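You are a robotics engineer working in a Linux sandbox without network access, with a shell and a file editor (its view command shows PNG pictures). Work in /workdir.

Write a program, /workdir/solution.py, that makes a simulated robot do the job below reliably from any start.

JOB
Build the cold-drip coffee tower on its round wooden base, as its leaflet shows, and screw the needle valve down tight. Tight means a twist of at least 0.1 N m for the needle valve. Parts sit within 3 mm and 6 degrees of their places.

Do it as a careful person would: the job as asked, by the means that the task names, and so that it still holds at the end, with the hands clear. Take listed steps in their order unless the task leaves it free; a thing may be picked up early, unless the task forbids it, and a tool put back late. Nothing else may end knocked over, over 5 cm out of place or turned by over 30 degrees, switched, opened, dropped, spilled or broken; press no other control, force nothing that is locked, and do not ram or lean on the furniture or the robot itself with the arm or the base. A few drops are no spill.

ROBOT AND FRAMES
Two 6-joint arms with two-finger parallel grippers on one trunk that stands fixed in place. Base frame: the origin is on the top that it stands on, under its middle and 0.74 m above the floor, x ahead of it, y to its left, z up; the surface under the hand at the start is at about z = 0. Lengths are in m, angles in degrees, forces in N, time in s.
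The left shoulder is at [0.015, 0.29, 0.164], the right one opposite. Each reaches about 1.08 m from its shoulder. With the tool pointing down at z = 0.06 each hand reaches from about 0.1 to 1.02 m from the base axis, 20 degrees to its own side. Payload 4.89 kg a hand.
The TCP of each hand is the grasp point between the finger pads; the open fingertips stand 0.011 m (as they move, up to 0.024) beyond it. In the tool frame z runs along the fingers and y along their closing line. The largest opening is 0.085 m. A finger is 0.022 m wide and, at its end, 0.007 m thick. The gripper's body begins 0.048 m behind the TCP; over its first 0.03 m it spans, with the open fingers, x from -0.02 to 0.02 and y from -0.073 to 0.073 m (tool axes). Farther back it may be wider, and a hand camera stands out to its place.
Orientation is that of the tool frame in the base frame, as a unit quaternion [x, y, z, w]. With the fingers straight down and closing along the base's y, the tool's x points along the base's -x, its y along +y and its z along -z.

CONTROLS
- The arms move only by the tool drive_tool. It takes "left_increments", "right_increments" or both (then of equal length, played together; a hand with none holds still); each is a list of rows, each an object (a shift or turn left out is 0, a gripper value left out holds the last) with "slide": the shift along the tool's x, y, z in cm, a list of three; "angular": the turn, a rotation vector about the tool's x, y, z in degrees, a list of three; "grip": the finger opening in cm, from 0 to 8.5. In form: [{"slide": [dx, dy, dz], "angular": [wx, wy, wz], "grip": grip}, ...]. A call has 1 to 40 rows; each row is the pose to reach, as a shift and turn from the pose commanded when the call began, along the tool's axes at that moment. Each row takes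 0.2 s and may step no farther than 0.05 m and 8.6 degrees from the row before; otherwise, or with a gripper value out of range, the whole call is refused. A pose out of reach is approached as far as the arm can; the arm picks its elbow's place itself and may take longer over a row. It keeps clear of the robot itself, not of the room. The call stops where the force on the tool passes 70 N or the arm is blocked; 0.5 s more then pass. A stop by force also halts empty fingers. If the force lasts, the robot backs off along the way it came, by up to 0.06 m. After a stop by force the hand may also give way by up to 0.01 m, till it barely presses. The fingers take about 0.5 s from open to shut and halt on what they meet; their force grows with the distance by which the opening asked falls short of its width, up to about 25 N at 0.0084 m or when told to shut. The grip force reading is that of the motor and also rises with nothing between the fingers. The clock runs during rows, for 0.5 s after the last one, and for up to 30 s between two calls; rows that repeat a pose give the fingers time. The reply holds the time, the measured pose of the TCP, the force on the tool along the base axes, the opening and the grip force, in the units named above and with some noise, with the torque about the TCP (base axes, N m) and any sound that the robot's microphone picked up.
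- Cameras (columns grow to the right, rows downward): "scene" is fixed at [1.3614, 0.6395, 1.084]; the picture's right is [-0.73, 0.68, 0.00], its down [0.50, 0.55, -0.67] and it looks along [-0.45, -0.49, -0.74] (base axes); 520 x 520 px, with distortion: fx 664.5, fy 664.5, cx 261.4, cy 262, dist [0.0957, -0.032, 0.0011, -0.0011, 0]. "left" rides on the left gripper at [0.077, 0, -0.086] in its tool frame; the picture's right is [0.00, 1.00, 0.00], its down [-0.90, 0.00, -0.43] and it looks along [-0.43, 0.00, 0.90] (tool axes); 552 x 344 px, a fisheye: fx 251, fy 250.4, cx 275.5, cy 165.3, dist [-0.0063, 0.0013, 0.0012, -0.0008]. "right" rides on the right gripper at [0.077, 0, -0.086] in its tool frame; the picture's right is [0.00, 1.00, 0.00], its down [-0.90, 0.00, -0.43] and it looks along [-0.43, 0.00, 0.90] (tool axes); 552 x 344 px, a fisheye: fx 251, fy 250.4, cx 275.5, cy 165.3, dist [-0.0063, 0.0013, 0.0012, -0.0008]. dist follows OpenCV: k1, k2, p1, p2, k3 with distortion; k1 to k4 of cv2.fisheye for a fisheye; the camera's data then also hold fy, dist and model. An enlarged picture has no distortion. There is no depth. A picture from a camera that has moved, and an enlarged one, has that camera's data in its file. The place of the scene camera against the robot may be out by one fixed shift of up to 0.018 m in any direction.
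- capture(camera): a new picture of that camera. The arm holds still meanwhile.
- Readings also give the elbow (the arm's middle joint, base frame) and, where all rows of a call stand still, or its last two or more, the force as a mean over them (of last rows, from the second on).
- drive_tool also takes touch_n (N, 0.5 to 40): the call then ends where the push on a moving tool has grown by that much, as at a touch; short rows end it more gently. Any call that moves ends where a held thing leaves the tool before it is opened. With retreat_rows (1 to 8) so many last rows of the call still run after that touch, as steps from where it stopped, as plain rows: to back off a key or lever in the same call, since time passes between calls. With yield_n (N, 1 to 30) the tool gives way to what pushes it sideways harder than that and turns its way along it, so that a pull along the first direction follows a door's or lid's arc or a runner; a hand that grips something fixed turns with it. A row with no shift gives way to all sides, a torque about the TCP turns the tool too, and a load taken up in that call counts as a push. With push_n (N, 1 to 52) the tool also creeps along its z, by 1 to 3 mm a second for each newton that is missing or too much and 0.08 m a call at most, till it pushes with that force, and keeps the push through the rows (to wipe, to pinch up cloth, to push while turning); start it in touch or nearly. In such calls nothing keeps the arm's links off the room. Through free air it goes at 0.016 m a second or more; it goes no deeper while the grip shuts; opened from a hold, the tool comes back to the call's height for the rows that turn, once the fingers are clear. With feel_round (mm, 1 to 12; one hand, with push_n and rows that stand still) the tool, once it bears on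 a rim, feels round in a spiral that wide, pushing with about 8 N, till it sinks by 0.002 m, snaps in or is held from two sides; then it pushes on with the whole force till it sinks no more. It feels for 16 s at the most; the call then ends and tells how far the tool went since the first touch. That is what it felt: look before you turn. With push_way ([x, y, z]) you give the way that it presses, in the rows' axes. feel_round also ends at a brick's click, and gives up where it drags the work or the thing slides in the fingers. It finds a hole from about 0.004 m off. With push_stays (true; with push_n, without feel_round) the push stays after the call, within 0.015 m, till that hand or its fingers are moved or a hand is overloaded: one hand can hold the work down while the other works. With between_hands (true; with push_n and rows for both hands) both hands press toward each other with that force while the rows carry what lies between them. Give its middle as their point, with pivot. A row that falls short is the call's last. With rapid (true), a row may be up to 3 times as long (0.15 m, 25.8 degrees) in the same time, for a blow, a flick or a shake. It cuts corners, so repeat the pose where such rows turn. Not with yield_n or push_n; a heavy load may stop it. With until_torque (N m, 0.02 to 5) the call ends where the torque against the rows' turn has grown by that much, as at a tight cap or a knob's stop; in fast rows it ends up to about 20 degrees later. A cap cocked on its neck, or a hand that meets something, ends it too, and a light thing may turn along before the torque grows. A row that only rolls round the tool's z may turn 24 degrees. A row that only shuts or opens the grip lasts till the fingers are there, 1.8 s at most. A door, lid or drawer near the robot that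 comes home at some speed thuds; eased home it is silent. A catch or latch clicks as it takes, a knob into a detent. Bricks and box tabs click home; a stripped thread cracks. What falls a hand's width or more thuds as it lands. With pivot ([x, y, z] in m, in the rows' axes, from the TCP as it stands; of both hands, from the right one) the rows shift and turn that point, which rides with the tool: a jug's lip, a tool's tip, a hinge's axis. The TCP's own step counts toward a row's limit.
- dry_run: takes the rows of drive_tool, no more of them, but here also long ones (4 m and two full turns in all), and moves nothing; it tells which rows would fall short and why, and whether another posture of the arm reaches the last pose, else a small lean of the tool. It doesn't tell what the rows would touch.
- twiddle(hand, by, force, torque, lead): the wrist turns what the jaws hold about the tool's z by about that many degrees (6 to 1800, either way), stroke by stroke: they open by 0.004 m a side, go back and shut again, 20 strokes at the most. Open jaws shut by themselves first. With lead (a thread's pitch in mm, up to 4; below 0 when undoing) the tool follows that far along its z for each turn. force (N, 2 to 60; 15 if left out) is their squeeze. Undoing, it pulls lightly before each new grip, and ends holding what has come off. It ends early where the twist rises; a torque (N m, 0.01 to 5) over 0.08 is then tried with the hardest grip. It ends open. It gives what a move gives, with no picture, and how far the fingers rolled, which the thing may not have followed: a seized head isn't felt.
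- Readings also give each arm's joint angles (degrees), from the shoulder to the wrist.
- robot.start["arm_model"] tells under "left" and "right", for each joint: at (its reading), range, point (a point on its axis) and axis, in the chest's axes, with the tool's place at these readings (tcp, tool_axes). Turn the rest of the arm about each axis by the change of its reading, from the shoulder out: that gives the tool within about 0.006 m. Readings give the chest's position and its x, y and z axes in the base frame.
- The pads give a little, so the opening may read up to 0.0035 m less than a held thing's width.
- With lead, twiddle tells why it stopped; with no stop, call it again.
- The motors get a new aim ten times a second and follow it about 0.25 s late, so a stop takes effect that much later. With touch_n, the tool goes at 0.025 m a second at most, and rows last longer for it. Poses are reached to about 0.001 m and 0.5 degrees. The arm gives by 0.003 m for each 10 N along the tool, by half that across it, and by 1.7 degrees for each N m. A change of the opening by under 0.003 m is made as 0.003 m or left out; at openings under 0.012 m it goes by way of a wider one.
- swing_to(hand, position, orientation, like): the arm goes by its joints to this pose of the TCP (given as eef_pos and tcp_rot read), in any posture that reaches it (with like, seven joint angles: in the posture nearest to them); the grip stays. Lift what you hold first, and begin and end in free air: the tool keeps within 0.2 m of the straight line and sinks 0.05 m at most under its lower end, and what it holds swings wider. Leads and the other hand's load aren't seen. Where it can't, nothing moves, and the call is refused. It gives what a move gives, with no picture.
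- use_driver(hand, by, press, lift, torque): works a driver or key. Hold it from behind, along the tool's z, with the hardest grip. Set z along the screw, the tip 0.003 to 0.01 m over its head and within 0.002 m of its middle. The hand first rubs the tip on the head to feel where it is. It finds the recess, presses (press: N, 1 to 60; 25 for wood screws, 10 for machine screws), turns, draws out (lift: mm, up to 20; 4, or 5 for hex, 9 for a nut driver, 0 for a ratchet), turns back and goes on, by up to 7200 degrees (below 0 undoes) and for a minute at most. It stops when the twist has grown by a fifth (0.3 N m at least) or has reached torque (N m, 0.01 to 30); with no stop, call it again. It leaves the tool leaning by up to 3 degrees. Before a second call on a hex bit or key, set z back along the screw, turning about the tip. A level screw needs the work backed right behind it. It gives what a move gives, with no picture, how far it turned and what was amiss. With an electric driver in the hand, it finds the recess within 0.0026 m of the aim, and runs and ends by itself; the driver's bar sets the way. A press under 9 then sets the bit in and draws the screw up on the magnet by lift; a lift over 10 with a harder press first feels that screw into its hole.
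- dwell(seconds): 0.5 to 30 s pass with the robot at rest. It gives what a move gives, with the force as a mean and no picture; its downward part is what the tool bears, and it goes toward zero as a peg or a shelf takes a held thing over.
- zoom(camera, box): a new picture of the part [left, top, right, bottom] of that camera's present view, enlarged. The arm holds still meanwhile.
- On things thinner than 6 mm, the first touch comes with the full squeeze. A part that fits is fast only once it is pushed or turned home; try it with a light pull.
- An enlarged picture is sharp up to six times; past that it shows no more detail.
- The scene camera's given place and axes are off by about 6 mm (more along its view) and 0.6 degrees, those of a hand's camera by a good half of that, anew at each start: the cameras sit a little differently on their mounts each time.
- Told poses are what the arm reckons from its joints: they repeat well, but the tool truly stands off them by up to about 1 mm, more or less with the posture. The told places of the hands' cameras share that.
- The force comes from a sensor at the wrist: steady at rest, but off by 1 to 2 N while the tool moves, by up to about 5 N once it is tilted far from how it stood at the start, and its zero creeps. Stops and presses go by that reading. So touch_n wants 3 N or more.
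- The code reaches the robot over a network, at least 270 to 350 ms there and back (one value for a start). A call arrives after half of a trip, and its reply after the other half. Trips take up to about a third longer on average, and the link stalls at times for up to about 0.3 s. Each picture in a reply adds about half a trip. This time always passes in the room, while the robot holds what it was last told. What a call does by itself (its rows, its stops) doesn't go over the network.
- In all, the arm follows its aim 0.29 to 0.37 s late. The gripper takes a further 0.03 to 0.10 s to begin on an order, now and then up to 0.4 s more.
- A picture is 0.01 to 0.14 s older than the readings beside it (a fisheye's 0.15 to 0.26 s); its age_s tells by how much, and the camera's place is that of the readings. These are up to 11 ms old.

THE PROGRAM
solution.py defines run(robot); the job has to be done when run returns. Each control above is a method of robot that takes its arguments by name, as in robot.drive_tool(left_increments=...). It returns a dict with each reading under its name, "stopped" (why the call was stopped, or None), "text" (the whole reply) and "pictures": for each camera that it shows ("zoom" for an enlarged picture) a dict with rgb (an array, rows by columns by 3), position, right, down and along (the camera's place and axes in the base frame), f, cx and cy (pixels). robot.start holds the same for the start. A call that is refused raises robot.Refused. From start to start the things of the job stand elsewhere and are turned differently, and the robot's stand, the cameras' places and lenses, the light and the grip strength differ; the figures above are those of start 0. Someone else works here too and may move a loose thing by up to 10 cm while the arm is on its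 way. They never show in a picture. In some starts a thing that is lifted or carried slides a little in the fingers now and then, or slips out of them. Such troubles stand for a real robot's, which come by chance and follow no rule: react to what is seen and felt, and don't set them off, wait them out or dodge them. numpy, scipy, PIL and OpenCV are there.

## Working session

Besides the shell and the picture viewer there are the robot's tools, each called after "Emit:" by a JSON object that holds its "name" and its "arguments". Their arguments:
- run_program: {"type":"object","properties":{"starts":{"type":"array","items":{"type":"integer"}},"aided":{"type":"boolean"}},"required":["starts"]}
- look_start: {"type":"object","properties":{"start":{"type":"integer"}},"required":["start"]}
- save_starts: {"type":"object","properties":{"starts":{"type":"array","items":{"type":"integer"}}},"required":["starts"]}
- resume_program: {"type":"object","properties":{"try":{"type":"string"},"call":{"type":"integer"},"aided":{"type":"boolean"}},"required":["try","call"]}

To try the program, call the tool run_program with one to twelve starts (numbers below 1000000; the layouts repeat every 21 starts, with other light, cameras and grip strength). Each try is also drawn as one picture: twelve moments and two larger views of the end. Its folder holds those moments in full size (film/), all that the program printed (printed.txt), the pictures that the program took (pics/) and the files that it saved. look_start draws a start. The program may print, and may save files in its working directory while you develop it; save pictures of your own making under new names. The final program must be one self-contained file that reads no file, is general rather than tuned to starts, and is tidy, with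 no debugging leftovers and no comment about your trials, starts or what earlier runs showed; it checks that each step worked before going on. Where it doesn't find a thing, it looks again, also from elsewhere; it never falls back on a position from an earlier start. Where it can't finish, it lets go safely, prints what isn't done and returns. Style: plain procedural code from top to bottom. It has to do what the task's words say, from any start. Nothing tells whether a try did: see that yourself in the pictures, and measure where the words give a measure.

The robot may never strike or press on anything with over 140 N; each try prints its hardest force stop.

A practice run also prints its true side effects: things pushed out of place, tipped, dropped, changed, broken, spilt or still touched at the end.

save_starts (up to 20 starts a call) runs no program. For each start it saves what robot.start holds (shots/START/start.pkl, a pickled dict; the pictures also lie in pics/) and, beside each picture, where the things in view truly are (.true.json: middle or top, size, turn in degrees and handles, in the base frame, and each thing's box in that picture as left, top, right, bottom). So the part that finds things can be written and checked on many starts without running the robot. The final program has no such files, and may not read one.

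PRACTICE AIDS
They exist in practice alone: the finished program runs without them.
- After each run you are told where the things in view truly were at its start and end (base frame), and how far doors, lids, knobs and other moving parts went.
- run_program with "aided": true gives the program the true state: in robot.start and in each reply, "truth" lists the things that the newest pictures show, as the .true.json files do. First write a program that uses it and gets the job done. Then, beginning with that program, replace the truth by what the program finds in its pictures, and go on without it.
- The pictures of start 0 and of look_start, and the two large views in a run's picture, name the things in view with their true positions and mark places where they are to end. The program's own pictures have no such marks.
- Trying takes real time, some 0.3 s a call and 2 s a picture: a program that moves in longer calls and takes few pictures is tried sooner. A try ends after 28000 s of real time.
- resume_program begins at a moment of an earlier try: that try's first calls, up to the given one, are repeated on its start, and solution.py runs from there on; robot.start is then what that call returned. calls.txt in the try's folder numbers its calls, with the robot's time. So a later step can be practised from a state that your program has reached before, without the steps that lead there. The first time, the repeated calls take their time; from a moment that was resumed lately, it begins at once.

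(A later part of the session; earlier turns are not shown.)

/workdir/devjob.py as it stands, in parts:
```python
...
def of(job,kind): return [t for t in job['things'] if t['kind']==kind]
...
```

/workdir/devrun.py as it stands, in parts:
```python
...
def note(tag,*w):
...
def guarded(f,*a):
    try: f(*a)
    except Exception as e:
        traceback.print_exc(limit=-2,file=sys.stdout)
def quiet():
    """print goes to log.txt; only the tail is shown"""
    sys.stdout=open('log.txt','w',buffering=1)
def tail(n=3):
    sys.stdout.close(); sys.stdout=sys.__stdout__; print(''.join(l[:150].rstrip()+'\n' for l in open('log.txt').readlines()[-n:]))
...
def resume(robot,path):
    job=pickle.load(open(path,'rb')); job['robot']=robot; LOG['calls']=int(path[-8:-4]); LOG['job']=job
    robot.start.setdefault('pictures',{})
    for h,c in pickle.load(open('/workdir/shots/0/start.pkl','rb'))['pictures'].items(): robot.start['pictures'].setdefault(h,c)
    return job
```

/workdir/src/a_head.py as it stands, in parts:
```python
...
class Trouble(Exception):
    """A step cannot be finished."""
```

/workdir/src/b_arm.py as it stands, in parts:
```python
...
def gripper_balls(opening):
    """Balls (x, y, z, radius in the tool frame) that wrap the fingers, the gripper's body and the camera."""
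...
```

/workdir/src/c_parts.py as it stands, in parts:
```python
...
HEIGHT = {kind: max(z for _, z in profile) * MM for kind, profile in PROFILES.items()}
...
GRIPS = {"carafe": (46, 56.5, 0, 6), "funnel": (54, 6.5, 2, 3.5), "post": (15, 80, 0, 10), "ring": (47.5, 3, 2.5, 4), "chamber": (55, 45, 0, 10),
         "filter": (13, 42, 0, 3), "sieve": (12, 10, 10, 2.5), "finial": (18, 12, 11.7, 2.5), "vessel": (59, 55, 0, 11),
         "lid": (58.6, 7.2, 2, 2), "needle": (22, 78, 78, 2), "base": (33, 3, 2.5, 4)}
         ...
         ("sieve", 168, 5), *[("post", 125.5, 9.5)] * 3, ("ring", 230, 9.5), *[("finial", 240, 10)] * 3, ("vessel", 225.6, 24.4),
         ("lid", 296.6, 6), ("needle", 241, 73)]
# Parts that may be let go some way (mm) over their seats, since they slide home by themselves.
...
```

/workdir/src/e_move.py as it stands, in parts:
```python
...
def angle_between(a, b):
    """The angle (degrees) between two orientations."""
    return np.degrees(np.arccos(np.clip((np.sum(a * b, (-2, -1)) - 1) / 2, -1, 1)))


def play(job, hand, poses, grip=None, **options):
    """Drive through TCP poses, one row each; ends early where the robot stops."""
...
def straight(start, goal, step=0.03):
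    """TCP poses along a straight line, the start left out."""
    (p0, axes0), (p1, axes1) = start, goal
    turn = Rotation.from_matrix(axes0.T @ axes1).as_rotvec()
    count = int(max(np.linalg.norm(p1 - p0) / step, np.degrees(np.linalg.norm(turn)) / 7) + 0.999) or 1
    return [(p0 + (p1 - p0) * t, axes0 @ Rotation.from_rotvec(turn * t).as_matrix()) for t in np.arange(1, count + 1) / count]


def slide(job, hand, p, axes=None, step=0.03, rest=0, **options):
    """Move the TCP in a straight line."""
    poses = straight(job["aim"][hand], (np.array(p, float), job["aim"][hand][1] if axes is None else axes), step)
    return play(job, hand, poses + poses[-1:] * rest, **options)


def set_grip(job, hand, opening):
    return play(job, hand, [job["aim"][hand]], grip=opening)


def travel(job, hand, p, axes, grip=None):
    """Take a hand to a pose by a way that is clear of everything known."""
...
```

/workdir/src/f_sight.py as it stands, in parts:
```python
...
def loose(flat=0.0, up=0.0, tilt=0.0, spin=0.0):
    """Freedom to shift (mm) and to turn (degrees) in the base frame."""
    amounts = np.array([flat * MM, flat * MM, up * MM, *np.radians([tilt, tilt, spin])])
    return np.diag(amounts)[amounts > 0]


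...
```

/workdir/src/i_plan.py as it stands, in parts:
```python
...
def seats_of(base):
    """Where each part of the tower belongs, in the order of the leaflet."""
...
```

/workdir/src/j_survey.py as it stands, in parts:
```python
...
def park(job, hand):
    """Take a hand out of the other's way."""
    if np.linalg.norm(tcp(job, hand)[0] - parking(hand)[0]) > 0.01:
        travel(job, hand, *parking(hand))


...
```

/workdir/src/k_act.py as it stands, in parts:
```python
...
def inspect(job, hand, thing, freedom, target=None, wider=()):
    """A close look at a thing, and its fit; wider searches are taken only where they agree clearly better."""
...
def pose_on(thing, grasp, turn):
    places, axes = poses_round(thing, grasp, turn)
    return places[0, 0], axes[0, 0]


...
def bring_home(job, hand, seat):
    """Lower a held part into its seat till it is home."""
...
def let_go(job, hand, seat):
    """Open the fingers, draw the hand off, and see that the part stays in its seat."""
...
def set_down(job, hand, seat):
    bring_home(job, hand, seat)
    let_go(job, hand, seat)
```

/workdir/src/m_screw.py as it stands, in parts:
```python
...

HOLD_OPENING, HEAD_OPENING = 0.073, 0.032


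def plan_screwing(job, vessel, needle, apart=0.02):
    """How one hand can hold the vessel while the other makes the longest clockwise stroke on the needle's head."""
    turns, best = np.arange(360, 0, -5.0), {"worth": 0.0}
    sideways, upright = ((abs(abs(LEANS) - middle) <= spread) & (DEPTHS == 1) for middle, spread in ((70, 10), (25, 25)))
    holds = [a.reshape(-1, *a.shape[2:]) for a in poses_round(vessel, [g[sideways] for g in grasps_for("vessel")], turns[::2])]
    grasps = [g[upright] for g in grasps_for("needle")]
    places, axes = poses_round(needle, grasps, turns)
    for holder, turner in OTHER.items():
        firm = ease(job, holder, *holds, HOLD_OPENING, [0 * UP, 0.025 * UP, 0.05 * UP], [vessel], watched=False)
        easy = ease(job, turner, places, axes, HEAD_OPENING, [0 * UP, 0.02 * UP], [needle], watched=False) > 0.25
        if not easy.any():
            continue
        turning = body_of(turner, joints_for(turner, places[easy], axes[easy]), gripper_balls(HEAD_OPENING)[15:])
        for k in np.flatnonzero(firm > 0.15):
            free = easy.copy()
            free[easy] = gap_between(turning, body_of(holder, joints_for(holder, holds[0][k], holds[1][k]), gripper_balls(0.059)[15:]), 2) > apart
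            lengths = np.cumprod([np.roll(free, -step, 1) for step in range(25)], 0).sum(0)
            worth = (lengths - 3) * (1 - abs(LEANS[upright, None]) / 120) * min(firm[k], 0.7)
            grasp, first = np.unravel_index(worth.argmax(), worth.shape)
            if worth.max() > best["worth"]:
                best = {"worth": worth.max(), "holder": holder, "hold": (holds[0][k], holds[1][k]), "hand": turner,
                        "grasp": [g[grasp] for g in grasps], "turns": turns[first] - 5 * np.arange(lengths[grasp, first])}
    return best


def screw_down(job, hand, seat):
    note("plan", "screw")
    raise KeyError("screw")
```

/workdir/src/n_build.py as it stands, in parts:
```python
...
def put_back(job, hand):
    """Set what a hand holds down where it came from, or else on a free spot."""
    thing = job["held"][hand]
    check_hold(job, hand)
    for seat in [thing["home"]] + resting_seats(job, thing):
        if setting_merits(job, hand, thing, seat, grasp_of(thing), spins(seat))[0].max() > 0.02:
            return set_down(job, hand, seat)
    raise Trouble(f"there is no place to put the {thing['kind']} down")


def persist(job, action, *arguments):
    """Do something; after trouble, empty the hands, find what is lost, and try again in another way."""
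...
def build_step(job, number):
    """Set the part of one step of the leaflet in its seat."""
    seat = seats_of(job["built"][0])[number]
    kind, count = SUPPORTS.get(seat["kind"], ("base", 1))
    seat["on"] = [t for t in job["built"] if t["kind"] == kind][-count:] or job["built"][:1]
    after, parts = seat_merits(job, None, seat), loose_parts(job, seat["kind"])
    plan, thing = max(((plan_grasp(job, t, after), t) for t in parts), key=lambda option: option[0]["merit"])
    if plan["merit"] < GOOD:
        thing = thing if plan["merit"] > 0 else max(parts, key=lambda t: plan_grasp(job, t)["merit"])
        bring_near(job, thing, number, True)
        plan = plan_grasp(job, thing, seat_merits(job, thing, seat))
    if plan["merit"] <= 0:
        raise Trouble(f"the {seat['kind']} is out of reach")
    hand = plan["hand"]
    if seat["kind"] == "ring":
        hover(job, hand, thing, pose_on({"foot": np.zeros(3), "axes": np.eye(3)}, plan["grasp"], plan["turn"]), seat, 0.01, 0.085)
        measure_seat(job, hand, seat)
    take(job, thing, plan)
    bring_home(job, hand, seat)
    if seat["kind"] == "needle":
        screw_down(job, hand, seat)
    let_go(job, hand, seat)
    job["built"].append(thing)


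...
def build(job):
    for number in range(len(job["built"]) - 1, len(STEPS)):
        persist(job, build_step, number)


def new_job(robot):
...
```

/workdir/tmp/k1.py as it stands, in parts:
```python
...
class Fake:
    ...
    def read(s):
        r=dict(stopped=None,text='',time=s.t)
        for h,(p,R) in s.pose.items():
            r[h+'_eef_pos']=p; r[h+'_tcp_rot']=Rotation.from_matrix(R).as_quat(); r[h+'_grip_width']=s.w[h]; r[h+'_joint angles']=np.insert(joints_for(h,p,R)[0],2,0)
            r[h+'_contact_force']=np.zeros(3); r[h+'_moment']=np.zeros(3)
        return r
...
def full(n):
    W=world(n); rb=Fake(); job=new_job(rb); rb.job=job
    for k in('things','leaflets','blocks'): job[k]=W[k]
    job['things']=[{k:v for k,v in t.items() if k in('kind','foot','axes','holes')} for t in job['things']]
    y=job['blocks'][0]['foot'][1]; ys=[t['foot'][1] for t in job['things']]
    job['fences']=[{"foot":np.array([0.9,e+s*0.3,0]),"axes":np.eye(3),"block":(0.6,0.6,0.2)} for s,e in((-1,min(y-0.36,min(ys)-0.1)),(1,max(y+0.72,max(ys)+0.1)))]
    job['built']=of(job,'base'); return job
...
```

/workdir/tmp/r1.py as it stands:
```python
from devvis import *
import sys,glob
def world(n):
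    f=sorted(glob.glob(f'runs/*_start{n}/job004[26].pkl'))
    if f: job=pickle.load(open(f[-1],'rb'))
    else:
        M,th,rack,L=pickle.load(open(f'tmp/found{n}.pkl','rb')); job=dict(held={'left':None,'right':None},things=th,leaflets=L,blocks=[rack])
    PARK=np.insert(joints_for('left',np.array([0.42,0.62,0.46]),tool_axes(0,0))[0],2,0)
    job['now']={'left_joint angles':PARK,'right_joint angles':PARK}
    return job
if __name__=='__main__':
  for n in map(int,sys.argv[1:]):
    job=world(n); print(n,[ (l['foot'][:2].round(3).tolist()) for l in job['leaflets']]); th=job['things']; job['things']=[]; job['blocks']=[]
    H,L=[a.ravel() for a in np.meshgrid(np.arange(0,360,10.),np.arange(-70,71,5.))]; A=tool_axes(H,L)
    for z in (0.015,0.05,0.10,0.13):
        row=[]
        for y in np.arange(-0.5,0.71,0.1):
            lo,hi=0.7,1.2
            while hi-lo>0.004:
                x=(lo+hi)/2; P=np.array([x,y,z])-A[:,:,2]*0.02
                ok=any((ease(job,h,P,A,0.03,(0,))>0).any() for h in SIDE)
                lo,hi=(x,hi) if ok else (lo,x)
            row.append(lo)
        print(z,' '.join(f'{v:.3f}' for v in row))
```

```bash
cd /workdir; cat src/l_stage.py; cat devrun.py devjob.py; cat tmp/k1.py
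```

```text
# ---------------------------------------------------------------- bringing parts within reach

GOOD = 0.3
WAYS = np.array([turned(angle)[:, 0] for angle in range(0, 360, 15)])
# How the needle's tip pulls a part: the tip's height, the height at which it touches, how far behind the part's axis
# it stands there, and the longest pull (mm); then how far it may slant (degrees).
HOOKS = {"lid": (12.5, 15, 0, 80, 24), "funnel": (8.5, 11, 0, 80, 36), "vessel": (19, 19, -13, 80, 0), "chamber": (6, 6, -13, 80, 0),
         "ring": (6, 19, -15, 80, 36), "sieve": (11.5, 21, 13, 30, 36), "filter": (1.5, 4, 25, 30, 36), "finial": (6, 17, 17, 20, 24),
         "carafe": (3, 10, 43, 40, 12), "base": (13, 19, 0, 40, 12)}


def loose_parts(job, kind=None):
    return [t for t in job["things"] if kind in (None, t["kind"]) and not any(t is b for b in job["built"])]


def imagine(job, number):
    """The room as it will be when a step's turn has come, and that step's seat."""
    seats, done = seats_of(job["built"][0]), len(job["built"]) - 1
    left = loose_parts(job)
    for seat in seats[done:number]:
        if seat["kind"] != seats[number]["kind"]:
            del left[[t["kind"] for t in left].index(seat["kind"])]
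    return {**job, "things": job["built"] + seats[done:number] + left}, seats[number]


def step_of(job, thing):
    """The step that a loose part is likely to serve."""
    steps = [number for number, step in enumerate(STEPS) if step[0] == thing["kind"] and number >= len(job["built"]) - 1]
    return steps[[t is thing for t in loose_parts(job, thing["kind"])].index(True)]


def spread(thing):
    """The radius that a resting part takes up on the table."""
    return max(RADIUS[thing["kind"]], lies(thing) * HEIGHT[thing["kind"]] / 2)


def room_at(job, thing, places):
    """The gap that a part would have to all else with its middle over these places of the table."""
    gaps = [leaflet_gap(leaflet, places + 0.01 * UP) for leaflet in job["leaflets"]]
    for other in others_than(job, thing) + job["fences"]:
        if not is_held(job, other):
            gaps.append(thing_gap(other, places + 0.01 * UP) if "block" in other else
                        np.linalg.norm((places - middle_of(other))[..., :2], axis=-1) - spread(other))
    return np.min(gaps, 0) - spread(thing)


def resting_seats(job, thing, away_from=None):
    """Free poses on the table for a part, those that are near and roomy first."""
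    kind, places = thing["kind"], grid_over([[0.66, -0.6], [0.93, 0.76]], 0.01).reshape(-1, 3)
    room = room_at(job, thing, places)
    if away_from is not None:
        room = np.minimum(room, np.linalg.norm((places - away_from["foot"])[:, :2], axis=1) - 0.13)
    scores = np.where(room > 0.015, 0.3 + 6 * np.minimum(room, 0.06) - abs(places[:, 0] - 0.77), 0)
    ways = [(0.0, np.eye(3))] * (kind not in ("post", "needle"))
    if lies(thing):
        ways += [(LYING[kind][0], lying_axes(kind, heading)) for heading in (180, 120, 240)]
    return [as_seat(kind, {"foot": places[k] + [0, 0, height] - axes[:, 2] * [1, 1, 0] * HEIGHT[kind] / 2, "axes": axes})
            for k in peaks(places, scores, 0.05, 24) for height, axes in ways]


def relocate(job, thing, number, away_from=None):
    """Put a part down where it can be taken for its step; tells whether there was a way to do so."""
    if plan_grasp(job, thing)["merit"] <= 0:
        return False
    world, seat = imagine(job, number)
    direct = seat_merits(world, thing, seat)
    by_standing = {hand: np.maximum(direct[hand], GOOD * (abs(LEANS[:, None]) <= 45)) for hand in SIDE}
    best = {"merit": 0.0}
    for rest in resting_seats(job, thing, away_from):
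        later = plan_grasp(world, thing, by_standing if lies(rest) and thing["kind"] not in ("post", "needle") else direct, rest)["merit"]
        if later > best["merit"]:
            plan = plan_grasp(job, thing, seat_merits(job, thing, rest))
            if min(later, 10 * plan["merit"]) > best["merit"]:
                best = {"merit": min(later, 10 * plan["merit"]), "plan": plan, "rest": rest}
            if best["merit"] > 0.85 * min(max(m.max() for m in direct.values()), 0.75):
                break
    if best["merit"] <= 0:
        return False
    note("plan", "relocate", thing["kind"], best["merit"], best["rest"]["foot"] * 1000, best["rest"]["axes"][:, 2])
    take(job, thing, best["plan"])
    set_down(job, best["plan"]["hand"], best["rest"])
    return True


def slide_field(job, thing):
    """Places round a part, and how far it would have to slide from each to where it can be taken with ease."""
    grid = middle_of(thing) * [1, 1, 0] + grid_over([[-0.2, -0.2], [0.105, 0.205]], 0.01)
    free = (room_at(job, thing, grid) > min(0.004, room_at(job, thing, grid[20, 20]) - 0.001)) & (grid[..., 0] < grid[20, 20, 0] + 0.015)
    few = np.flatnonzero((LEANS % 15 == 0) & (LEANS >= -45 - 60 * lies(thing)) & (LEANS <= 105 * lies(thing)) & (DEPTHS == 0))
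    places, axes = poses_round(thing, [g[few] for g in grasps_for(thing["kind"])], spins(thing)[::1 if lies(thing) else 2])
    places = places + (grid[free] - grid[20, 20])[:, None, None]
    axes, good = np.broadcast_to(axes, places.shape + (3,)), np.zeros(free.shape, bool)
    for hand in SIDE:
        good[free] |= ease(job, hand, places, axes, GRIPS[thing["kind"]][0] * MM + max(GAPS), [0 * UP], [thing]).max((1, 2)) > 0.5
    field = np.where(ndimage.binary_erosion(good), 0.0, 9.0)
    for _ in range(30):
        field = np.where(free, ndimage.grey_erosion(field, structure=-0.01 * np.hypot(*np.mgrid[-2:3, -2:3]), mode="constant", cval=9), 9)
    return grid, field


def useful_pulls(job, thing, grid, field):
    """The straight pulls (way, length, worth) that bring a part nearer to where it can be taken, best first."""
    start, pulls = middle_of(thing) * [1, 1, 0], []
    lengths = np.arange(0, 0.0201 if lies(thing) else HOOKS[thing["kind"]][3] * MM + 1e-4, 0.005)
    for way in WAYS:
        path = start + lengths[:, None] * way
        cells = ((path - grid[0, 0])[:, :2] / 0.01).T
        known = ndimage.map_coordinates(np.float64(field < 1), cells, order=1)
        left = ndimage.map_coordinates(field * (field < 1), cells, order=1) / np.maximum(known, 1e-9) + 9 * (known < 0.01)
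        room = room_at(job, thing, path)
        gain = np.where(np.minimum.accumulate(room) > min(0.003, room[0] - 0.0005), left[0] - left, 0)
        best = (gain - 0.3 * lengths).argmax()
        if left[0] < 1 and best > 0:
            pulls.append((way, lengths[best], gain[best] - 0.3 * lengths[best]))
    return sorted(pulls, key=lambda pull: -pull[2])[:8]


def hook_poses(thing, way, headings, slants):
    """Poses of the needle that hook a part to pull it this way, and how far over them it is clear of the part."""
    kind, point = thing["kind"], middle_of(thing) * [1, 1, 0]
    if lies(thing):
        along = abs(way @ thing["axes"][:, 2])
        tip, touch, behind = 0.002, 0.009, along * HEIGHT[kind] / 2 + np.sqrt(1 - along**2) * RADIUS[kind] + 0.007
    else:
        tip, touch, behind = np.array(HOOKS[kind][:3]) * MM
    if kind == "base":
        point = point + max(HOLES @ thing["axes"].T, key=lambda hole: hole @ way)
    axes = Rotation.from_euler("ZY", np.c_[headings, -slants], degrees=True).as_matrix()
    feet = point - behind * way + touch * UP - axes[:, :, 2] * (touch - tip) / axes[:, 2, 2:]
    return feet, axes, (2 * RADIUS[kind] if lies(thing) else HEIGHT[kind]) + 0.012 - tip


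def hook_merits(job, hand, thing, way, length, grasps):
    """By grasp of the needle: how well a hand can pull a part so, and the needle's best heading and slant for it."""
    most, needle = 12 if lies(thing) else HOOKS[thing["kind"]][4], loose_parts(job, "needle")[0]
    headings, slants = (a.ravel() for a in np.meshgrid(np.arange(0, 360, 10.0), np.arange(-most, most + 1, 12.0)))
    feet, axes, rise = hook_poses(thing, way, headings, slants)
    shaft = feet[:, None] + axes[:, None, :, 2] * np.linspace(0.003, 0.08, 20)[:, None]
    others = [t for t in others_than(job, thing) if t is not needle]
    clear = np.min([balls_gap(others, shaft + share * length * way, 0.005) for share in (0, 0.5, 1)], 0) > 0
    if lies(thing) or HOOKS[thing["kind"]][2]:
        clear &= np.min([thing_gap(thing, shaft + share * rise * UP).min(1) for share in np.linspace(0, 1, 9)], 0) > 0.004
    places = feet + np.einsum("nij,gj->gni", axes, np.reshape(grasps[0], (-1, 3)))
    shifts = [0 * UP, length * way, rise * UP, max(length, 0.03) * way + rise * UP]
    merits = ease(job, hand, places, axes @ np.reshape(grasps[1], (-1, 1, 3, 3)), 0.022, shifts, [needle]) * clear * (1 - 0.005 * abs(slants))
    return merits.max(1), headings[merits.argmax(1)], slants[merits.argmax(1)]


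def take_needle(job, thing, pulls):
    """Take the needle in the grasp that serves these pulls best; gives the hand, or None if none serves."""
    needle, grasps = loose_parts(job, "needle")[0], grasps_for("needle")
    useful = np.flatnonzero((abs(LEANS) <= 50) & (DEPTHS == 0))
    after = {hand: np.zeros((len(LEANS), 1)) for hand in SIDE}
    for hand in SIDE:
        for way, length, worth in pulls:
            merits = hook_merits(job, hand, thing, way, length, [g[useful] for g in grasps])[0]
            after[hand][useful, 0] = np.maximum(after[hand][useful, 0], merits * worth / pulls[0][2])
    plan = plan_grasp(job, needle, after)
    if plan["merit"] <= 0:
        return None
    take(job, needle, plan)
    return plan["hand"]


def pull(job, hand, thing, pulls):
    """Make the best of these pulls with the held needle; tells whether any was within reach."""
    needle = job["held"][hand]
    options = [(hook_merits(job, hand, thing, way, length, grasp_of(needle)), way, length, worth) for way, length, worth in pulls]
    (merit, heading, slant), way, length, _ = max(options, key=lambda o: min(o[0][0][0], 0.6) * o[3])
    note("plan", "pull", thing["kind"], hand, merit, heading, slant, way[:2] * length * 1000)
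    if merit[0] <= 0:
        return False

    def tool_pose():
        (foot,), (axes,), rise = hook_poses(thing, way, heading, slant)
        return foot + axes @ grasp_of(needle)[0], axes @ grasp_of(needle)[1], rise * UP

    p, axes, rise = tool_pose()
    travel(job, hand, p + rise + 0.03 * way, axes)
    if not (check_hold(job, hand) and sight(job, hand, thing)):
        return True
    p, axes, rise = tool_pose()
    slide(job, hand, p + rise, axes, rest=1)
    if not slide(job, hand, p, step=0.004, touch_n=4)["stopped"] or tcp(job, hand)[0][2] < p[2] + 0.002:
        slack = 0.003 if lies(thing) or HOOKS[thing["kind"]][2] else 0.001
        slide(job, hand, job["aim"][hand][0] + (length + slack) * way, step=0.003, touch_n=6)
        thing["foot"] = thing["foot"] + max((tcp(job, hand)[0] - p) @ way - slack, 0) * way
        slide(job, hand, job["aim"][hand][0] - 0.6 * slack * way)
    slide(job, hand, job["aim"][hand][0] + rise, step=0.006)
    sight(job, hand, thing)
    return True


def drag(job, thing, next_pulls):
    """Slide a part over the table with the needle's tip for as long as there are pulls to make; tells whether it has moved."""
    start, pulls = thing["foot"].copy(), next_pulls()
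    hand = take_needle(job, thing, pulls) if pulls else None
    if hand is None:
        return False
    for _ in range(14):
        if not pulls or not pull(job, hand, thing, pulls):
            break
        pulls = next_pulls()
    set_down(job, hand, job["held"][hand]["home"])
    return np.linalg.norm(thing["foot"] - start) > 0.004


def clear_round(job, thing):
    """Move the nearest part that can be taken away from this one; tells whether there was one."""
    near = [(np.linalg.norm(t["foot"] - thing["foot"]) - spread(t), t) for t in loose_parts(job) if t is not thing and t["foot"][2] < 0.002]
    return any(relocate(job, t, step_of(job, t), thing) for distance, t in sorted(near, key=lambda n: n[0]) if distance < 0.11)


def bring_near(job, thing, number, with_seat):
    """Carry or slide a part till it can be taken when its step has come (and, if asked, be set in its seat)."""
    for _ in range(6):
        world, seat = imagine(job, number)
        after = seat_merits(world, thing, seat) if with_seat else None
        if plan_grasp(world, thing, after)["merit"] >= min(GOOD, 0.6 * max(m.max() for m in after.values()) if after else 1):
            return
        if plan_grasp(job, thing)["merit"] >= 0.12 and relocate(job, thing, number):
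            continue
        if thing["kind"] != "needle" and thing["foot"][2] < 0.002 + lies(thing):
            grid, field = slide_field(job, thing)
            if drag(job, thing, lambda: useful_pulls(job, thing, grid, field)):
                continue
        if not (relocate(job, thing, number) or clear_round(job, thing)):
            return


def bring_base_near(job):
    """Where a seat is out of reach, slide the base a little way toward the arms."""
    base, start = job["built"][0], job.setdefault("base was", job["built"][0]["foot"].copy())

    def next_pulls():
        left = 0.044 - np.linalg.norm(base["foot"] - start)
        worlds = [imagine(job, number) for number in (2, 13, 17)]
        if left < 0.006 or all(max(m.max() for m in seat_merits(world, None, seat).values()) > GOOD for world, seat in worlds):
            return []
        pulls = [(way, min(left, 0.02), -way[0]) for way in WAYS if way[0] < -0.7]
        return sorted((p for p in pulls if room_at(job, base, base["foot"] + p[0] * p[1]) > 0.002), key=lambda p: -p[2])

    drag(job, base, next_pulls)
"""dev wrappers: logging, overlays, checkpoints"""
from devvis import *
import devjob, traceback, os
G=devjob.__dict__; LOG=dict(n=0,calls=0,verbose=True)
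def tilt_of(ax): return np.degrees(np.array([ax[0,2],ax[1,2]]))
def fmt(v,k=1): return '['+' '.join(f'{x:.{k}f}' for x in np.ravel(v))+']'
def note(tag,*w):
    if len(w)==2 and isinstance(w[1],dict) and 'picture' in w[1]:
        t,s=w; LOG['n']+=1; job=LOG['job']
        d=Rotation.from_matrix(s['axes']@t['axes'].T).as_rotvec(degrees=True)
        print(f"  {LOG['n']:03d} {tag} {t['kind']} agree {s['agree']:.2f} view {s['in_view']:.2f} d={fmt((s['foot']-t['foot'])*1000)} rot={fmt(d)} at {fmt(s['foot']*1000)}")
        im=overlay(s['picture'],[s],[o for o in others_than(job,t)],label=False); cv2.putText(im,f"{LOG['n']} {tag} {t['kind']} {s['agree']:.2f}",(4,20),0,0.7,(255,0,0),2)
        cv2.imwrite(f"ov{LOG['n']:03d}.jpg",im[:,:,::-1])
        p={k:v for k,v in s['picture'].items() if k not in('slopes','maps')}; pass
        slim=lambda x:{k:v for k,v in x.items() if k in('kind','foot','axes','holes','block')}
        pickle.dump(dict(tag=tag,picture=p,prior=slim(t),fit=slim(s),others=[slim(o) for o in others_than(job,t)]),open(f"fit{LOG['n']:03d}.pkl",'wb'))
    else:
        out=[]
        for x in w:
            if isinstance(x,dict): out.append(' '.join(f'{k}={v:.3g}' if isinstance(v,(float,np.floating)) else f'{k}={v}' for k,v in x.items() if not isinstance(v,(tuple,list,dict,np.ndarray))))
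            elif isinstance(x,np.ndarray): out.append(fmt(x))
            elif isinstance(x,float): out.append(f'{x:.4g}')
            else: out.append(str(x))
        print(('' if tag=='plan' else '  ')+tag,*out)
        if tag=='plan': save(LOG['job'])
def save(job):
    pickle.dump({k:v for k,v in job.items() if k!='robot'},open(f"job{LOG['calls']:04d}.pkl",'wb')); print('   @call',LOG['calls'],'t',job['now'].get('time'))
def watch(job,r):
    T=r.get('truth')
    if not T: return
    old=LOG.setdefault('truth',{}); now={}
    for t in T: now.setdefault(t['name'],[]).append(np.array(t['centre']))
    held=[t['kind'] for t in job['held'].values() if t is not None]
    for name,L in now.items():
        for c in L:
            if name in old and min(np.linalg.norm(c-o) for o in old[name])>0.004 and NAMES[name] not in held:
                print(f"  TRUTH @{LOG['calls']} {NAMES[name]} now at {fmt(c*1000,0)}"); old[name].append(c)
        if name not in old: old[name]=L
_ask=G['ask']
def ask(job,control,**a):
    r=_ask(job,control,**a); LOG['calls']+=1; LOG['job']=job
    watch(job,r)
    ex=[l for l in r['text'].split('\n') if l and not l.startswith(('left_','right_','chest','time','left joints','right joints','hardest press','stops so far'))] if control!='zoom' else []
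    h='left' if 'left_increments' in a else 'right' if 'right_increments' in a else a.get('hand') or LOG.get('h') or next((k for k in SIDE if job['now'][k+'_grip_width']<0.05),'right'); LOG['h']=h
    opts={k:v for k,v in a.items() if not k.endswith('increments')}
    rows=a.get(f'{h}_increments',[])
    if control!='zoom' and (ex or opts or (len(rows)==1 and 'grip' in rows[0])):
        print(f"      {LOG['calls']} {control[:5]} {h[0]} {' '.join(opts)} z={r[h+'_eef_pos'][2]*1000:.1f} F={fmt(r[h+'_contact_force'])} M={fmt(r[h+'_moment'],2)} w={r[h+'_grip_width']*1000:.1f} g={r[h+'_gripper_force']:.0f}",' | '.join(ex).replace('; the commanded pose now lies on the row\'s line, as far along as the tool got','').replace('the force on the tool changed by as much as was asked','touch')[:300])
    return r
G['note']=note; G['ask']=ask
def guarded(f,*a):
    try: f(*a)
    except Exception as e:
        traceback.print_exc(limit=-2,file=sys.stdout)
def quiet():
    """print goes to log.txt; only the tail is shown"""
    sys.stdout=open('log.txt','w',buffering=1)
def tail(n=3):
    sys.stdout.close(); sys.stdout=sys.__stdout__; print(''.join(l[:150].rstrip()+'\n' for l in open('log.txt').readlines()[-n:]))
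def begin(robot):
    job=new_job(robot); LOG['job']=job; pickle.dump(robot.start.get('truth'),open('truth.pkl','wb')); watch(job,robot.start); return job
def keep(pictures,name):
    pickle.dump([{k:v for k,v in p.items() if k not in('slopes','maps','table')} for p in pictures],open(name,'wb'))
def resume(robot,path):
    job=pickle.load(open(path,'rb')); job['robot']=robot; LOG['calls']=int(path[-8:-4]); LOG['job']=job
    robot.start.setdefault('pictures',{})
    for h,c in pickle.load(open('/workdir/shots/0/start.pkl','rb'))['pictures'].items(): robot.start['pictures'].setdefault(h,c)
    return job
import sys; sys.path.insert(0,'/workdir')
from dev import np,cv2,json,pickle,time,project,ray,onz,tri,load
import glob
for _f in sorted(glob.glob('/workdir/src/[a-y]_*.py')): exec(compile(open(_f).read(),_f,'exec'))
NAMES={'tower base':'base','tower post':'post','brass finial':'finial','tower ring':'ring','small carafe':'carafe','drip funnel':'funnel','amber coffee chamber':'chamber','stemmed filter':'filter'}
def leaflets(dx,dy,cold=(0.477,0.15,0)):
    return [dict(ridge=(0.597+dx,-0.31+dy),facing=180,width=0.42),dict(ridge=(0.597+dx,0.635+dy),facing=180,width=0.42),dict(ridge=(cold[0]+dx,cold[1]+dy),facing=cold[2],width=0.42),dict(ridge=(0.49+dx,-0.75+dy),facing=0,width=0.36)]
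def truth_things(truth):
    return [dict(kind=NAMES[t['name']],foot=np.array([*t['centre'][:2],t['foot_top_z'][0]]),axes=turned(t['yaw']+90),yaw=t['yaw']) for t in truth]
def add(job,kind,x,y,z=0):
    job['things'].append(dict(kind=kind,foot=np.array([x,y,z]),axes=np.eye(3))); return job['things'][-1]
def of(job,kind): return [t for t in job['things'] if t['kind']==kind]
def rep(job,h,r,tag=''):
    p,R=tcp(job,h); a=job['aim'][h]
    ex=[l for l in r['text'].split('\n') if not l.startswith(('left_','right_','chest','time','left joints','right joints'))]
    print(f"{tag} t={r.get('time')} {h[0]} p={p} e={((p-a[0])*1000).round(1)} {Rotation.from_matrix(R@a[1].T).as_rotvec(degrees=True).round(1)} F={r.get(h+'_contact_force')} M={r.get(h+'_moment')} w={r.get(h+'_grip_width')} gf={r.get(h+'_gripper_force')} {ex}")
def zoom_at(job,name,P,rad):
    if name=='scene': c=job['robot'].start['pictures']['scene'] if 'sc' not in job else job['sc']; W=H=520
    else:
        p,R=tcp(job,name); W,H=552,344
        c=dict(position=p+R@CAMERA_IN_TOOL,right=R@[0,1,0],down=R@[-0.902,0,-0.4317],along=R@[-0.4317,0,0.902],f=251.,cx=275.5,cy=165.3,model='fisheye',dist=[0,0,0,0])
    uv=project(c,P)[0]; h=c['f']*rad/np.linalg.norm(np.array(P)-c['position'])
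    r=ask(job,'zoom',camera=name,box=[float(max(0,uv[0]-h)),float(max(0,uv[1]-h)),float(min(W,uv[0]+h)),float(min(H,uv[1]+h))])
    job['truth']=r.get('truth'); return r['pictures']['zoom']
def best_pose(job,hands,P,opening,skip,leans=np.arange(-50,51,5),heads=np.arange(0,360,10),extra=None,back=0.0,prefer=0.0003):
    best=(-9,)
    H,L=[a.ravel() for a in np.meshgrid(heads,leans)]; R=tool_axes(H,L)
    for h in hands:
        q=joints_for(h,P-back*R[:,:,2],R); ok=~np.isnan(q).any(1)
        if not ok.any(): continue
        a,n,t=clearances(job,h,q[ok],gripper_balls(opening),skip)
        sc=np.minimum(np.minimum(a,0.02),np.minimum(n*2,0.02))-prefer*abs(L[ok])/10-(t<0.001)
        i=sc.argmax()
        if sc[i]>best[0]: best=(sc[i],h,H[ok][i],L[ok][i],a[i],n[i],t[i],q[ok][i].round())
    return best
def start0(robot):
    job=new_job(robot); job['things']=truth_things(robot.start['truth']); job['leaflets']=leaflets(0,0,(0.47,0.15,0))
    add(job,'lid',0.8164,-0.337); add(job,'needle',0.730,-0.151,0.005); add(job,'sieve',0.9345,-0.214); add(job,'vessel',0.733,-0.441)
    job['blocks']=[dict(foot=np.array([0.71,-0.235,0]),axes=np.eye(3),block=(0.095,0.215,0.025))]
    return job
def park0(job,h): return travel(job,h,np.array([0.45,0.62*SIDE[h],0.42]),tool_axes(0,0))
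def grab(job,t,z,opening,hands=SIDE,close=0.0,P=None,up=0.06,**kw):
    P=t['foot']+[0,0,z] if P is None else P
    b=best_pose(job,hands,P,opening,[t],**kw); print(t['kind'],b); h=b[1]; R=tool_axes(b[2],b[3])
    P=P-kw.get('back',0)*R[:,2]
    if np.linalg.norm(tcp(job,OTHER[h])[0]-[0.45,-0.62*SIDE[h],0.42])>0.01: park(job,OTHER[h])
    rep(job,h,travel(job,h,P+[0,0,up],R,grip=opening),'above')
    zoom_at(job,h,t['foot']+[0,0,z],0.05)
    rep(job,h,slide(job,h,P,step=0.015),'down'); rep(job,h,set_grip(job,h,close),'shut')
    p,R=tcp(job,h); t['in_hand']=(R.T@(t['foot']-p),R.T@t['axes']); job['held'][h]=t
    rep(job,h,slide(job,h,P+[0,0,up],step=0.015),'lift')
    return h,P,R
"""offline: kinematic fake robot, believed world = truth"""
from r1 import *
import devjob, traceback
G=devjob.__dict__
class Fake:
    class Refused(Exception): pass
    def __init__(s):
        s.pose={h:parking(h) for h in SIDE}; s.w={h:0.085 for h in SIDE}; s.n=0; s.t=0; s.job=None; s.start=s.read()
    def read(s):
        r=dict(stopped=None,text='',time=s.t)
        for h,(p,R) in s.pose.items():
            r[h+'_eef_pos']=p; r[h+'_tcp_rot']=Rotation.from_matrix(R).as_quat(); r[h+'_grip_width']=s.w[h]; r[h+'_joint angles']=np.insert(joints_for(h,p,R)[0],2,0)
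            r[h+'_contact_force']=np.zeros(3); r[h+'_moment']=np.zeros(3)
        return r
    def drive_tool(s,**a):
        h='left' if 'left_increments' in a else 'right'; p0,R0=s.pose[h]; s.n+=1; last=(p0,R0); text=''
        for row in a[h+'_increments']:
            p=p0+R0@np.array(row['slide'])/100; R=R0@Rotation.from_rotvec(row['angular'],degrees=True).as_matrix()
            if np.linalg.norm(p-last[0])>0.05 or angle_between(R,last[1])>8.6: raise s.Refused('step')
            if np.isnan(joints_for(h,p,R)).any(): text='out of reach'; print('   !! out of reach'); break
            last=(p,R); s.t+=0.2
            if 'grip' in row:
                s.w[h]=row['grip']/100
                if row['grip']==0:
                    t=min(s.job['things'],key=lambda t:thing_gap(t,p[None])[0]); s.w[h]=GRIPS[s.taking][0]*MM
        s.pose[h]=last; s.t+=1
        return {**s.read(),'text':text}
def fake_inspect(job,hand,thing,freedom,target=None,wider=()):
    job['robot'].n+=1
    return {**thing,'foot':thing['foot'].copy(),'there':True,'agree':1,'in_view':1}
_take=G['take']
def take(job,thing,plan):
    job['robot'].taking=thing['kind']; _take(job,thing,plan)
def note(tag,*w):
    if tag in('look','hold','seat','done','short'): return
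    if tag=='plan' and w[0]=='take':
        if V or w[2]['merit']<0.25: print(f"   take {w[1]} {w[2]['hand']} m={w[2]['merit']:.2f} lean {w[2]['lean']}")
        return
    print('  ',tag,*[np.round(x,2) if isinstance(x,(float,np.ndarray)) else x for x in w])
G.update(inspect=fake_inspect,take=take,note=note,screw_down=lambda *a:None)
def full(n):
    W=world(n); rb=Fake(); job=new_job(rb); rb.job=job
    for k in('things','leaflets','blocks'): job[k]=W[k]
    job['things']=[{k:v for k,v in t.items() if k in('kind','foot','axes','holes')} for t in job['things']]
    y=job['blocks'][0]['foot'][1]; ys=[t['foot'][1] for t in job['things']]
    job['fences']=[{"foot":np.array([0.9,e+s*0.3,0]),"axes":np.eye(3),"block":(0.6,0.6,0.2)} for s,e in((-1,min(y-0.36,min(ys)-0.1)),(1,max(y+0.72,max(ys)+0.1)))]
    job['built']=of(job,'base'); return job
V=0
if __name__=='__main__':
    for n in map(int,sys.argv[1:]):
        job=full(n); t0=time.time(); print('L',n,'base',job['built'][0]['foot'][:2].round(3),flush=True)
        try:
            stage(job); print('   staged',round(time.time()-t0),'s',flush=True); build(job)
        except Exception: traceback.print_exc(limit=-3,file=sys.stdout)
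        print('   built',len(job['built'])-1,'calls',job['robot'].n,'t',round(job['robot'].t),'cpu',round(time.time()-t0),flush=True)
```

```bash
cd /workdir; cat tmp/x4.py; cat tmp/r1.py; ls runs; tail -30 runs/021_start0/log.txt | cut -c1-220
```

```text
from k1 import *
for n in map(int,sys.argv[1:]):
    job=full(n); 
    if n==11: job['built'][0]['foot'][0]-=0.02
    job['things']=job['built']+seats_of(job['built'][0]); v=of(job,'vessel')[0]; nd=of(job,'needle')[0]; v['axes']=nd['axes']=np.eye(3); nd['foot'][2]=0.237
    out=f"{n} {job['built'][0]['foot'][:2].round(2)}"
    for ap in (0.015,0.03):
        t0=time.time(); b=plan_screwing(job,v,nd,ap)
        if not b['worth']: out+=' NONE'; continue
        z=b['hold'][1][:,2]
        out+=f" | {b['worth']:.1f} {b['holder'][0]} az{np.degrees(np.arctan2(z[1],z[0])):.0f} lean{np.degrees(np.arccos(-z[2])):.0f} cam{'up' if b['hold'][1][2,0]>0 else 'dn'} turner {np.degrees(np.arcsin(b['grasp'][1][0,2])):.0f} {b['turns'][[0,-1]]} {time.time()-t0:.0f}s"
    print(out,flush=True)
from devvis import *
import sys,glob
def world(n):
    f=sorted(glob.glob(f'runs/*_start{n}/job004[26].pkl'))
    if f: job=pickle.load(open(f[-1],'rb'))
    else:
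        M,th,rack,L=pickle.load(open(f'tmp/found{n}.pkl','rb')); job=dict(held={'left':None,'right':None},things=th,leaflets=L,blocks=[rack])
    PARK=np.insert(joints_for('left',np.array([0.42,0.62,0.46]),tool_axes(0,0))[0],2,0)
    job['now']={'left_joint angles':PARK,'right_joint angles':PARK}
    return job
if __name__=='__main__':
  for n in map(int,sys.argv[1:]):
    job=world(n); print(n,[ (l['foot'][:2].round(3).tolist()) for l in job['leaflets']]); th=job['things']; job['things']=[]; job['blocks']=[]
    H,L=[a.ravel() for a in np.meshgrid(np.arange(0,360,10.),np.arange(-70,71,5.))]; A=tool_axes(H,L)
    for z in (0.015,0.05,0.10,0.13):
        row=[]
        for y in np.arange(-0.5,0.71,0.1):
            lo,hi=0.7,1.2
            while hi-lo>0.004:
                x=(lo+hi)/2; P=np.array([x,y,z])-A[:,:,2]*0.02
                ok=any((ease(job,h,P,A,0.03,(0,))>0).any() for h in SIDE)
                lo,hi=(x,hi) if ok else (lo,x)
            row.append(lo)
        print(z,' '.join(f'{v:.3f}' for v in row))
002_start1
003_start1
004_start0
005_start6
006_start2
007_start0
008_start0
009_start0
009_start1
009_start11
009_start13
009_start18
009_start19
009_start5
009_start9
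010_start0
010_start1
010_start11
010_start14
010_start19
010_start3
010_start5
010_start9
011_start5
012_start5
013_start2
013_start4
013_start6
013_start7
013_start8
013_start9
014_start2
015_start2
016_start2
017_start10
017_start12
017_start13
017_start15
017_start16
017_start17
017_start18
018_start10
018_start12
018_start13
018_start15
018_start16
018_start17
018_start18
018_start2
018_start7
019_start10
019_start17
019_start18
019_start2
020_start0
020_start5
021_start0
021_start4
021_start5
022_start0
023_start0
024_start0
025_start0
026_start0
027_start0
028_start0
029_start0
plan take lid merit=0.668 hand=right number=22 turn=0 opening=0.0726 lean=-10 shallow=0
   @call 530 t 1189.1
  128 look lid agree 0.70 view 1.00 d=[-0.8 -0.3 1.1] rot=[0.0 0.0 0.0] at [815.5 -338.3 1.1]
      534 drive r touch_n z=26.6 F=[-0.5 -0.5 0.6] M=[0.07 -0.12 0.00] w=72.5 g=0 
      535 drive r  z=26.8 F=[0.0 -0.6 0.1] M=[0.08 -0.07 0.00] w=58.3 g=25 
  129 hold lid agree 0.76 view 0.98 d=[-0.2 -0.4 0.7] rot=[-0.3 0.2 -0.0] at [798.0 -28.6 318.2]
  130 seat vessel agree 0.65 view 0.41 d=[0.8 -0.5 -0.3] rot=[0.0 0.0 0.0] at [797.2 -28.1 225.3]
      542 drive r touch_n z=322.7 F=[-1.3 0.2 2.7] M=[-0.05 -0.17 0.01] w=58.3 g=25 
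  short [1.4 -1.4 -0.0] 0
      543 drive r  z=320.7 F=[-0.5 0.0 0.0] M=[-0.04 -0.07 0.01] w=65.5 g=0 
  131 done lid agree 0.76 view 1.00 d=[1.3 -0.6 0.2] rot=[-0.2 0.1 0.0] at [798.3 -28.5 296.8]
plan take needle merit=0.912 hand=right number=19 turn=250 opening=0.0362 lean=-25 shallow=0
   @call 545 t 1217.3
  132 look needle agree 0.64 view 0.96 d=[-1.2 -1.6 -3.9] rot=[-1.4 -4.4 -0.0] at [734.0 -152.2 1.1]
      549 drive r touch_n z=110.6 F=[-1.1 -1.2 0.1] M=[0.14 -0.15 -0.04] w=36.5 g=0 
      550 drive r  z=110.9 F=[-0.8 -0.6 0.6] M=[0.09 -0.18 -0.04] w=22.0 g=25 
  133 hold needle agree 0.61 view 0.90 d=[-0.2 -0.0 -3.0] rot=[0.1 0.4 0.2] at [798.0 -28.2 325.4]
  134 seat lid agree 0.74 view 0.50 d=[1.2 -1.0 0.6] rot=[0.0 0.0 0.0] at [798.1 -28.9 297.2]
      557 drive r touch_n z=367.0 F=[-1.3 -0.7 -0.6] M=[0.09 -0.07 0.00] w=22.0 g=25 
      558 drive r touch_n z=347.3 F=[-1.0 -1.0 -1.0] M=[0.07 -0.07 0.02] w=22.0 g=25 
  short [1.5 -0.9 -2.6] 0
plan screw
   @call 558 t 1250.6
Traceback (most recent call last):
  File "/workdir/src/n_build.py", line 57, in build_step
    screw_down(job, hand, seat)
    ~~~~~~~~~~^^^^^^^^^^^^^^^^^
  File "/workdir/src/m_screw.py", line 6, in screw_down
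    raise KeyError("screw")
KeyError: 'screw'
```

```bash
cd /workdir; python - <<'EOF'
import re
s=open('src/m_screw.py').read()
s=s[:s.index('def screw_down')]
s=s.replace("HOLD_OPENING, HEAD_OPENING = 0.073, 0.032","HOLD_OPENING, HEAD_OPENING = 0.073, 0.031\nTWIST, PITCH = 0.17, 0.0008")
s=s.replace("def plan_screwing(job, vessel, needle, apart=0.02):","def plan_screwing(job, vessel, needle, apart=0.012):")
s=s.replace("gripper_balls(HEAD_OPENING)[15:]","gripper_balls(HEAD_OPENING)").replace("gripper_balls(0.059)[15:]","gripper_balls(0.059)")
s+='''def close_on(job, hand, thing, pose, rise, opening):
    """Come down from above on a part of the tower, with the fingers open round it."""
    before = thing["foot"].copy()
    travel(job, hand, pose[0] + rise * UP, pose[1], grip=opening)
    seen = inspect(job, hand, thing, loose(1.5, 1), thing["foot"] + 0.8 * HEIGHT[thing["kind"]] * UP)
    note("top", thing, seen)
    if seen["there"]:
        thing["foot"][:2] += 0.7 * (seen["foot"] - before)[:2]
    p = pose[0] + thing["foot"] - before
    if slide(job, hand, p, pose[1], step=0.005, touch_n=5)["stopped"] and tcp(job, hand)[0][2] > p[2] + 0.002:
        raise Trouble(f"the fingers met something over the {thing['kind']}")


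def twist_on(job, hand, needle):
    """The wrist's reading of the torque about the needle's axis."""
    return (job["now"][hand + "_moment"] + np.cross(tcp(job, hand)[0] - needle["foot"], job["now"][hand + "_contact_force"]))[2]


def make_strokes(job, hand, needle, grasp, turns):
    """Turn the needle's head stroke by stroke, with a light push, till two strokes in a row end at once."""
    turned_by, stalled = 0.0, 0
    while stalled < 2:
        if turned_by > 2200:
            raise Trouble("the needle valve does not get tight")
        sunk = PITCH * min(turned_by / 360, 3) * UP
        stroke = [(p - sunk, axes) for p, axes in (pose_on(needle, grasp, turn) for turn in turns)]
        play(job, hand, straight(job["aim"][hand], stroke[0])[:0] + stroke[:1], grip=0)
        if abs(job["now"][hand + "_grip_width"] - GRIPS["needle"][0] * MM) > 0.004:
            raise Trouble("the fingers have missed the needle's head")
        idle = twist_on(job, hand, needle)
        reply = play(job, hand, [(p - 0.001 * UP, axes) for p, axes in stroke], until_torque=TWIST)
        angle, twist = angle_between(stroke[0][1], tcp(job, hand)[1]), twist_on(job, hand, needle) - idle
        note("stroke", angle, twist, turned_by, reply["stopped"])
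        stalled = stalled + 1 if reply["stopped"] and angle < 25 and twist > 0.12 else 0
        turned_by += angle
        set_grip(job, hand, HEAD_OPENING)
        play(job, hand, stroke[int(min(angle / 5, len(stroke) - 1))::-1])


def screw_down(job):
    """Screw the needle valve tight while the other hand keeps the tower from turning along."""
    vessel, needle = job["built"][-3], job["built"][-1]
    plan = plan_screwing(job, vessel, needle)
    note("plan", "screw", plan, plan.get("turns"))
    if not plan["worth"]:
        raise Trouble("the hands cannot get at the needle valve together")
    holder, hand = plan["holder"], plan["hand"]
    park(job, hand)
    try:
        close_on(job, holder, vessel, plan["hold"], 0.05, HOLD_OPENING)
        set_grip(job, holder, 0)
        close_on(job, hand, needle, pose_on(needle, plan["grasp"], plan["turns"][0]), 0.02, HEAD_OPENING)
        make_strokes(job, hand, needle, plan["grasp"], plan["turns"])
    finally:
        for side, opening, rise in ((hand, HEAD_OPENING, 0.02), (holder, HOLD_OPENING, 0.05)):
            if np.linalg.norm(tcp(job, side)[0] - needle["foot"] - 0.08 * UP) < 0.06:
                set_grip(job, side, opening)
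                slide(job, side, job["aim"][side][0] + rise * UP, step=0.008)
            park(job, side)
'''
open('src/m_screw.py','w').write(s)
s=open('src/n_build.py').read()
s=s.replace('''    bring_home(job, hand, seat)
    if seat["kind"] == "needle":
        screw_down(job, hand, seat)
    let_go(job, hand, seat)
''','''    set_down(job, hand, seat)
''')
s=s.replace('''        persist(job, build_step, number)
''','''        persist(job, build_step, number)
    persist(job, screw_down)
''')
open('src/n_build.py','w').write(s)
s=open('src/c_parts.py').read()
s=s.replace('("needle", 241, 73)','("needle", 238.4, 75.5)')
open('src/c_parts.py','w').write(s)
EOF
sed -i 's/straight(job\["aim"\]\[hand\], stroke\[0\])\[:0\] + stroke\[:1\]/stroke[:1]/' src/m_screw.py
cat > tmp/x4.py <<'EOF'
from k1 import *
for n in map(int,sys.argv[1:]):
    job=full(n); 
    if n==11: job['built'][0]['foot'][0]-=0.02
    job['things']=job['built']+seats_of(job['built'][0]); v=of(job,'vessel')[0]; nd=of(job,'needle')[0]; v['axes']=nd['axes']=np.eye(3); nd['foot'][2]=0.237
    out=f"{n} {job['built'][0]['foot'][:2].round(2)}"
    for ap in (0.012,):
        t0=time.time(); b=plan_screwing(job,v,nd,ap)
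        if not b['worth']: out+=' NONE'; continue
        z=b['hold'][1][:,2]
        out+=f" | {b['worth']:.1f} {b['holder'][0]} az{np.degrees(np.arctan2(z[1],z[0])):.0f} lean{np.degrees(np.arccos(-z[2])):.0f} cam{'up' if b['hold'][1][2,0]>0 else 'dn'} turner {np.degrees(np.arcsin(b['grasp'][1][0,2])):.0f} {b['turns'][[0,-1]]} {time.time()-t0:.0f}s"
    print(out,flush=True)
EOF
./py tmp/x4.py 0 5 1 11 14 15
cat > solution.py <<'EOF'
import sys; sys.path.insert(0,'/workdir')
from devrun import *
def go(robot):
    job=resume(robot,'/workdir/runs/021_start0/job0558.pkl')
    nd=job['held']['right']; p,R=tcp(job,'right'); nd['foot'][2]=0.2384; nd['in_hand']=R.T@(nd['foot']-p),R.T@nd['axes']; job['aim']['right']=(p,R)
    seat=seats_of(job['built'][0])[-1]; seat['foot'][:2]=job['built'][-1]['foot'][:2]
    let_go(job,'right',seat); job['built'].append(nd)
    screw_down(job)
def run(robot):
    quiet(); guarded(go,robot); tail(1)
EOF
```

```text
0 [ 0.8  -0.03] | 6.5 l az-60 lean75 camup turner 40 [105.  25.] 2s
5 [ 0.83 -0.01] | 5.6 l az-60 lean75 camup turner 40 [95. 25.] 1s
1 [0.86 0.21] | 5.9 r az70 lean70 camup turner -35 [160.  90.] 1s
11 [0.94 0.01] | 3.1 l az-60 lean80 camup turner 50 [65. 15.] 0s
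14 [0.84 0.04] | 5.3 l az-60 lean80 camup turner 50 [95. 15.] 1s
15 [0.79 0.23] | 6.3 r az90 lean70 camup turner 30 [350. 250.] 1s
```

Emit:
{"name": "resume_program", "arguments": {"try": "021_start0", "call": 558, "aided": true}}

```text
start 0: the program ran to its end; ended at 1726 s after 270 calls; force stops 0; side effects: none; picture: runs/030_start0/film.png
truly, at the start (base frame, m): tower base middle [0.797, -0.027, 0.01], turned 4.0 degrees; tower post middle [0.733, -0.193, 0.07], turned 90.0 degrees; tower post middle [0.687, -0.319, 0.07], turned 90.0 degrees; tower post middle [0.687, -0.277, 0.07], turned 90.0 degrees; tower post middle [0.687, -0.235, 0.07], turned 90.0 degrees; tower post middle [0.687, -0.193, 0.07], turned 90.0 degrees; tower post middle [0.687, -0.151, 0.07], turned 90.0 degrees; brass finial middle [0.795, -0.237, 0.013], turned 68.0 degrees; brass finial middle [0.805, -0.188, 0.013], turned -91.0 degrees; brass finial middle [0.663, 0.032, 0.013], turned -67.0 degrees; tower ring middle [0.946, 0.274, 0.01], turned 180.0 degrees; tower ring middle [0.752, 0.317, 0.01], turned -111.0 degrees; small carafe middle [0.774, 0.125, 0.036], turned 106.0 degrees; drip funnel middle [0.951, -0.019, 0.009], turned -165.0 degrees; amber coffee chamber middle [0.912, 0.107, 0.033], turned -37.0 degrees; stemmed filter middle [0.926, -0.118, 0.027], turned 155.0 degrees
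truly, at the end (base frame, m): tower base middle [0.797, -0.026, 0.01], turned 3.0 degrees; tower post middle [0.75, -0.055, 0.182], turned 89.0 degrees; tower post middle [0.845, -0.051, 0.068], turned 141.0 degrees; tower post middle [0.794, 0.029, 0.067], turned 125.0 degrees; tower post middle [0.75, -0.055, 0.067], turned 92.0 degrees; tower post middle [0.845, -0.051, 0.182], turned -160.0 degrees; tower post middle [0.794, 0.03, 0.182], turned 93.0 degrees; brass finial middle [0.75, -0.055, 0.254], turned 69.0 degrees; brass finial middle [0.845, -0.051, 0.254], turned 149.0 degrees; brass finial middle [0.794, 0.03, 0.254], turned -14.0 degrees; tower ring middle [0.796, -0.026, 0.125], turned 122.0 degrees; tower ring middle [0.797, -0.025, 0.24], turned 122.0 degrees; small carafe middle [0.796, -0.027, 0.052], turned 120.0 degrees; amber coffee chamber middle [0.798, -0.026, 0.14], turned -45.0 degrees; stemmed filter middle [0.797, -0.027, 0.138], turned -83.0 degrees; drip spreader middle [0.797, -0.026, 0.177], turned -40.0 degrees
devjob.Trouble: the robot has refused a call: row 1 steps farther than a row can; nothing moved
```

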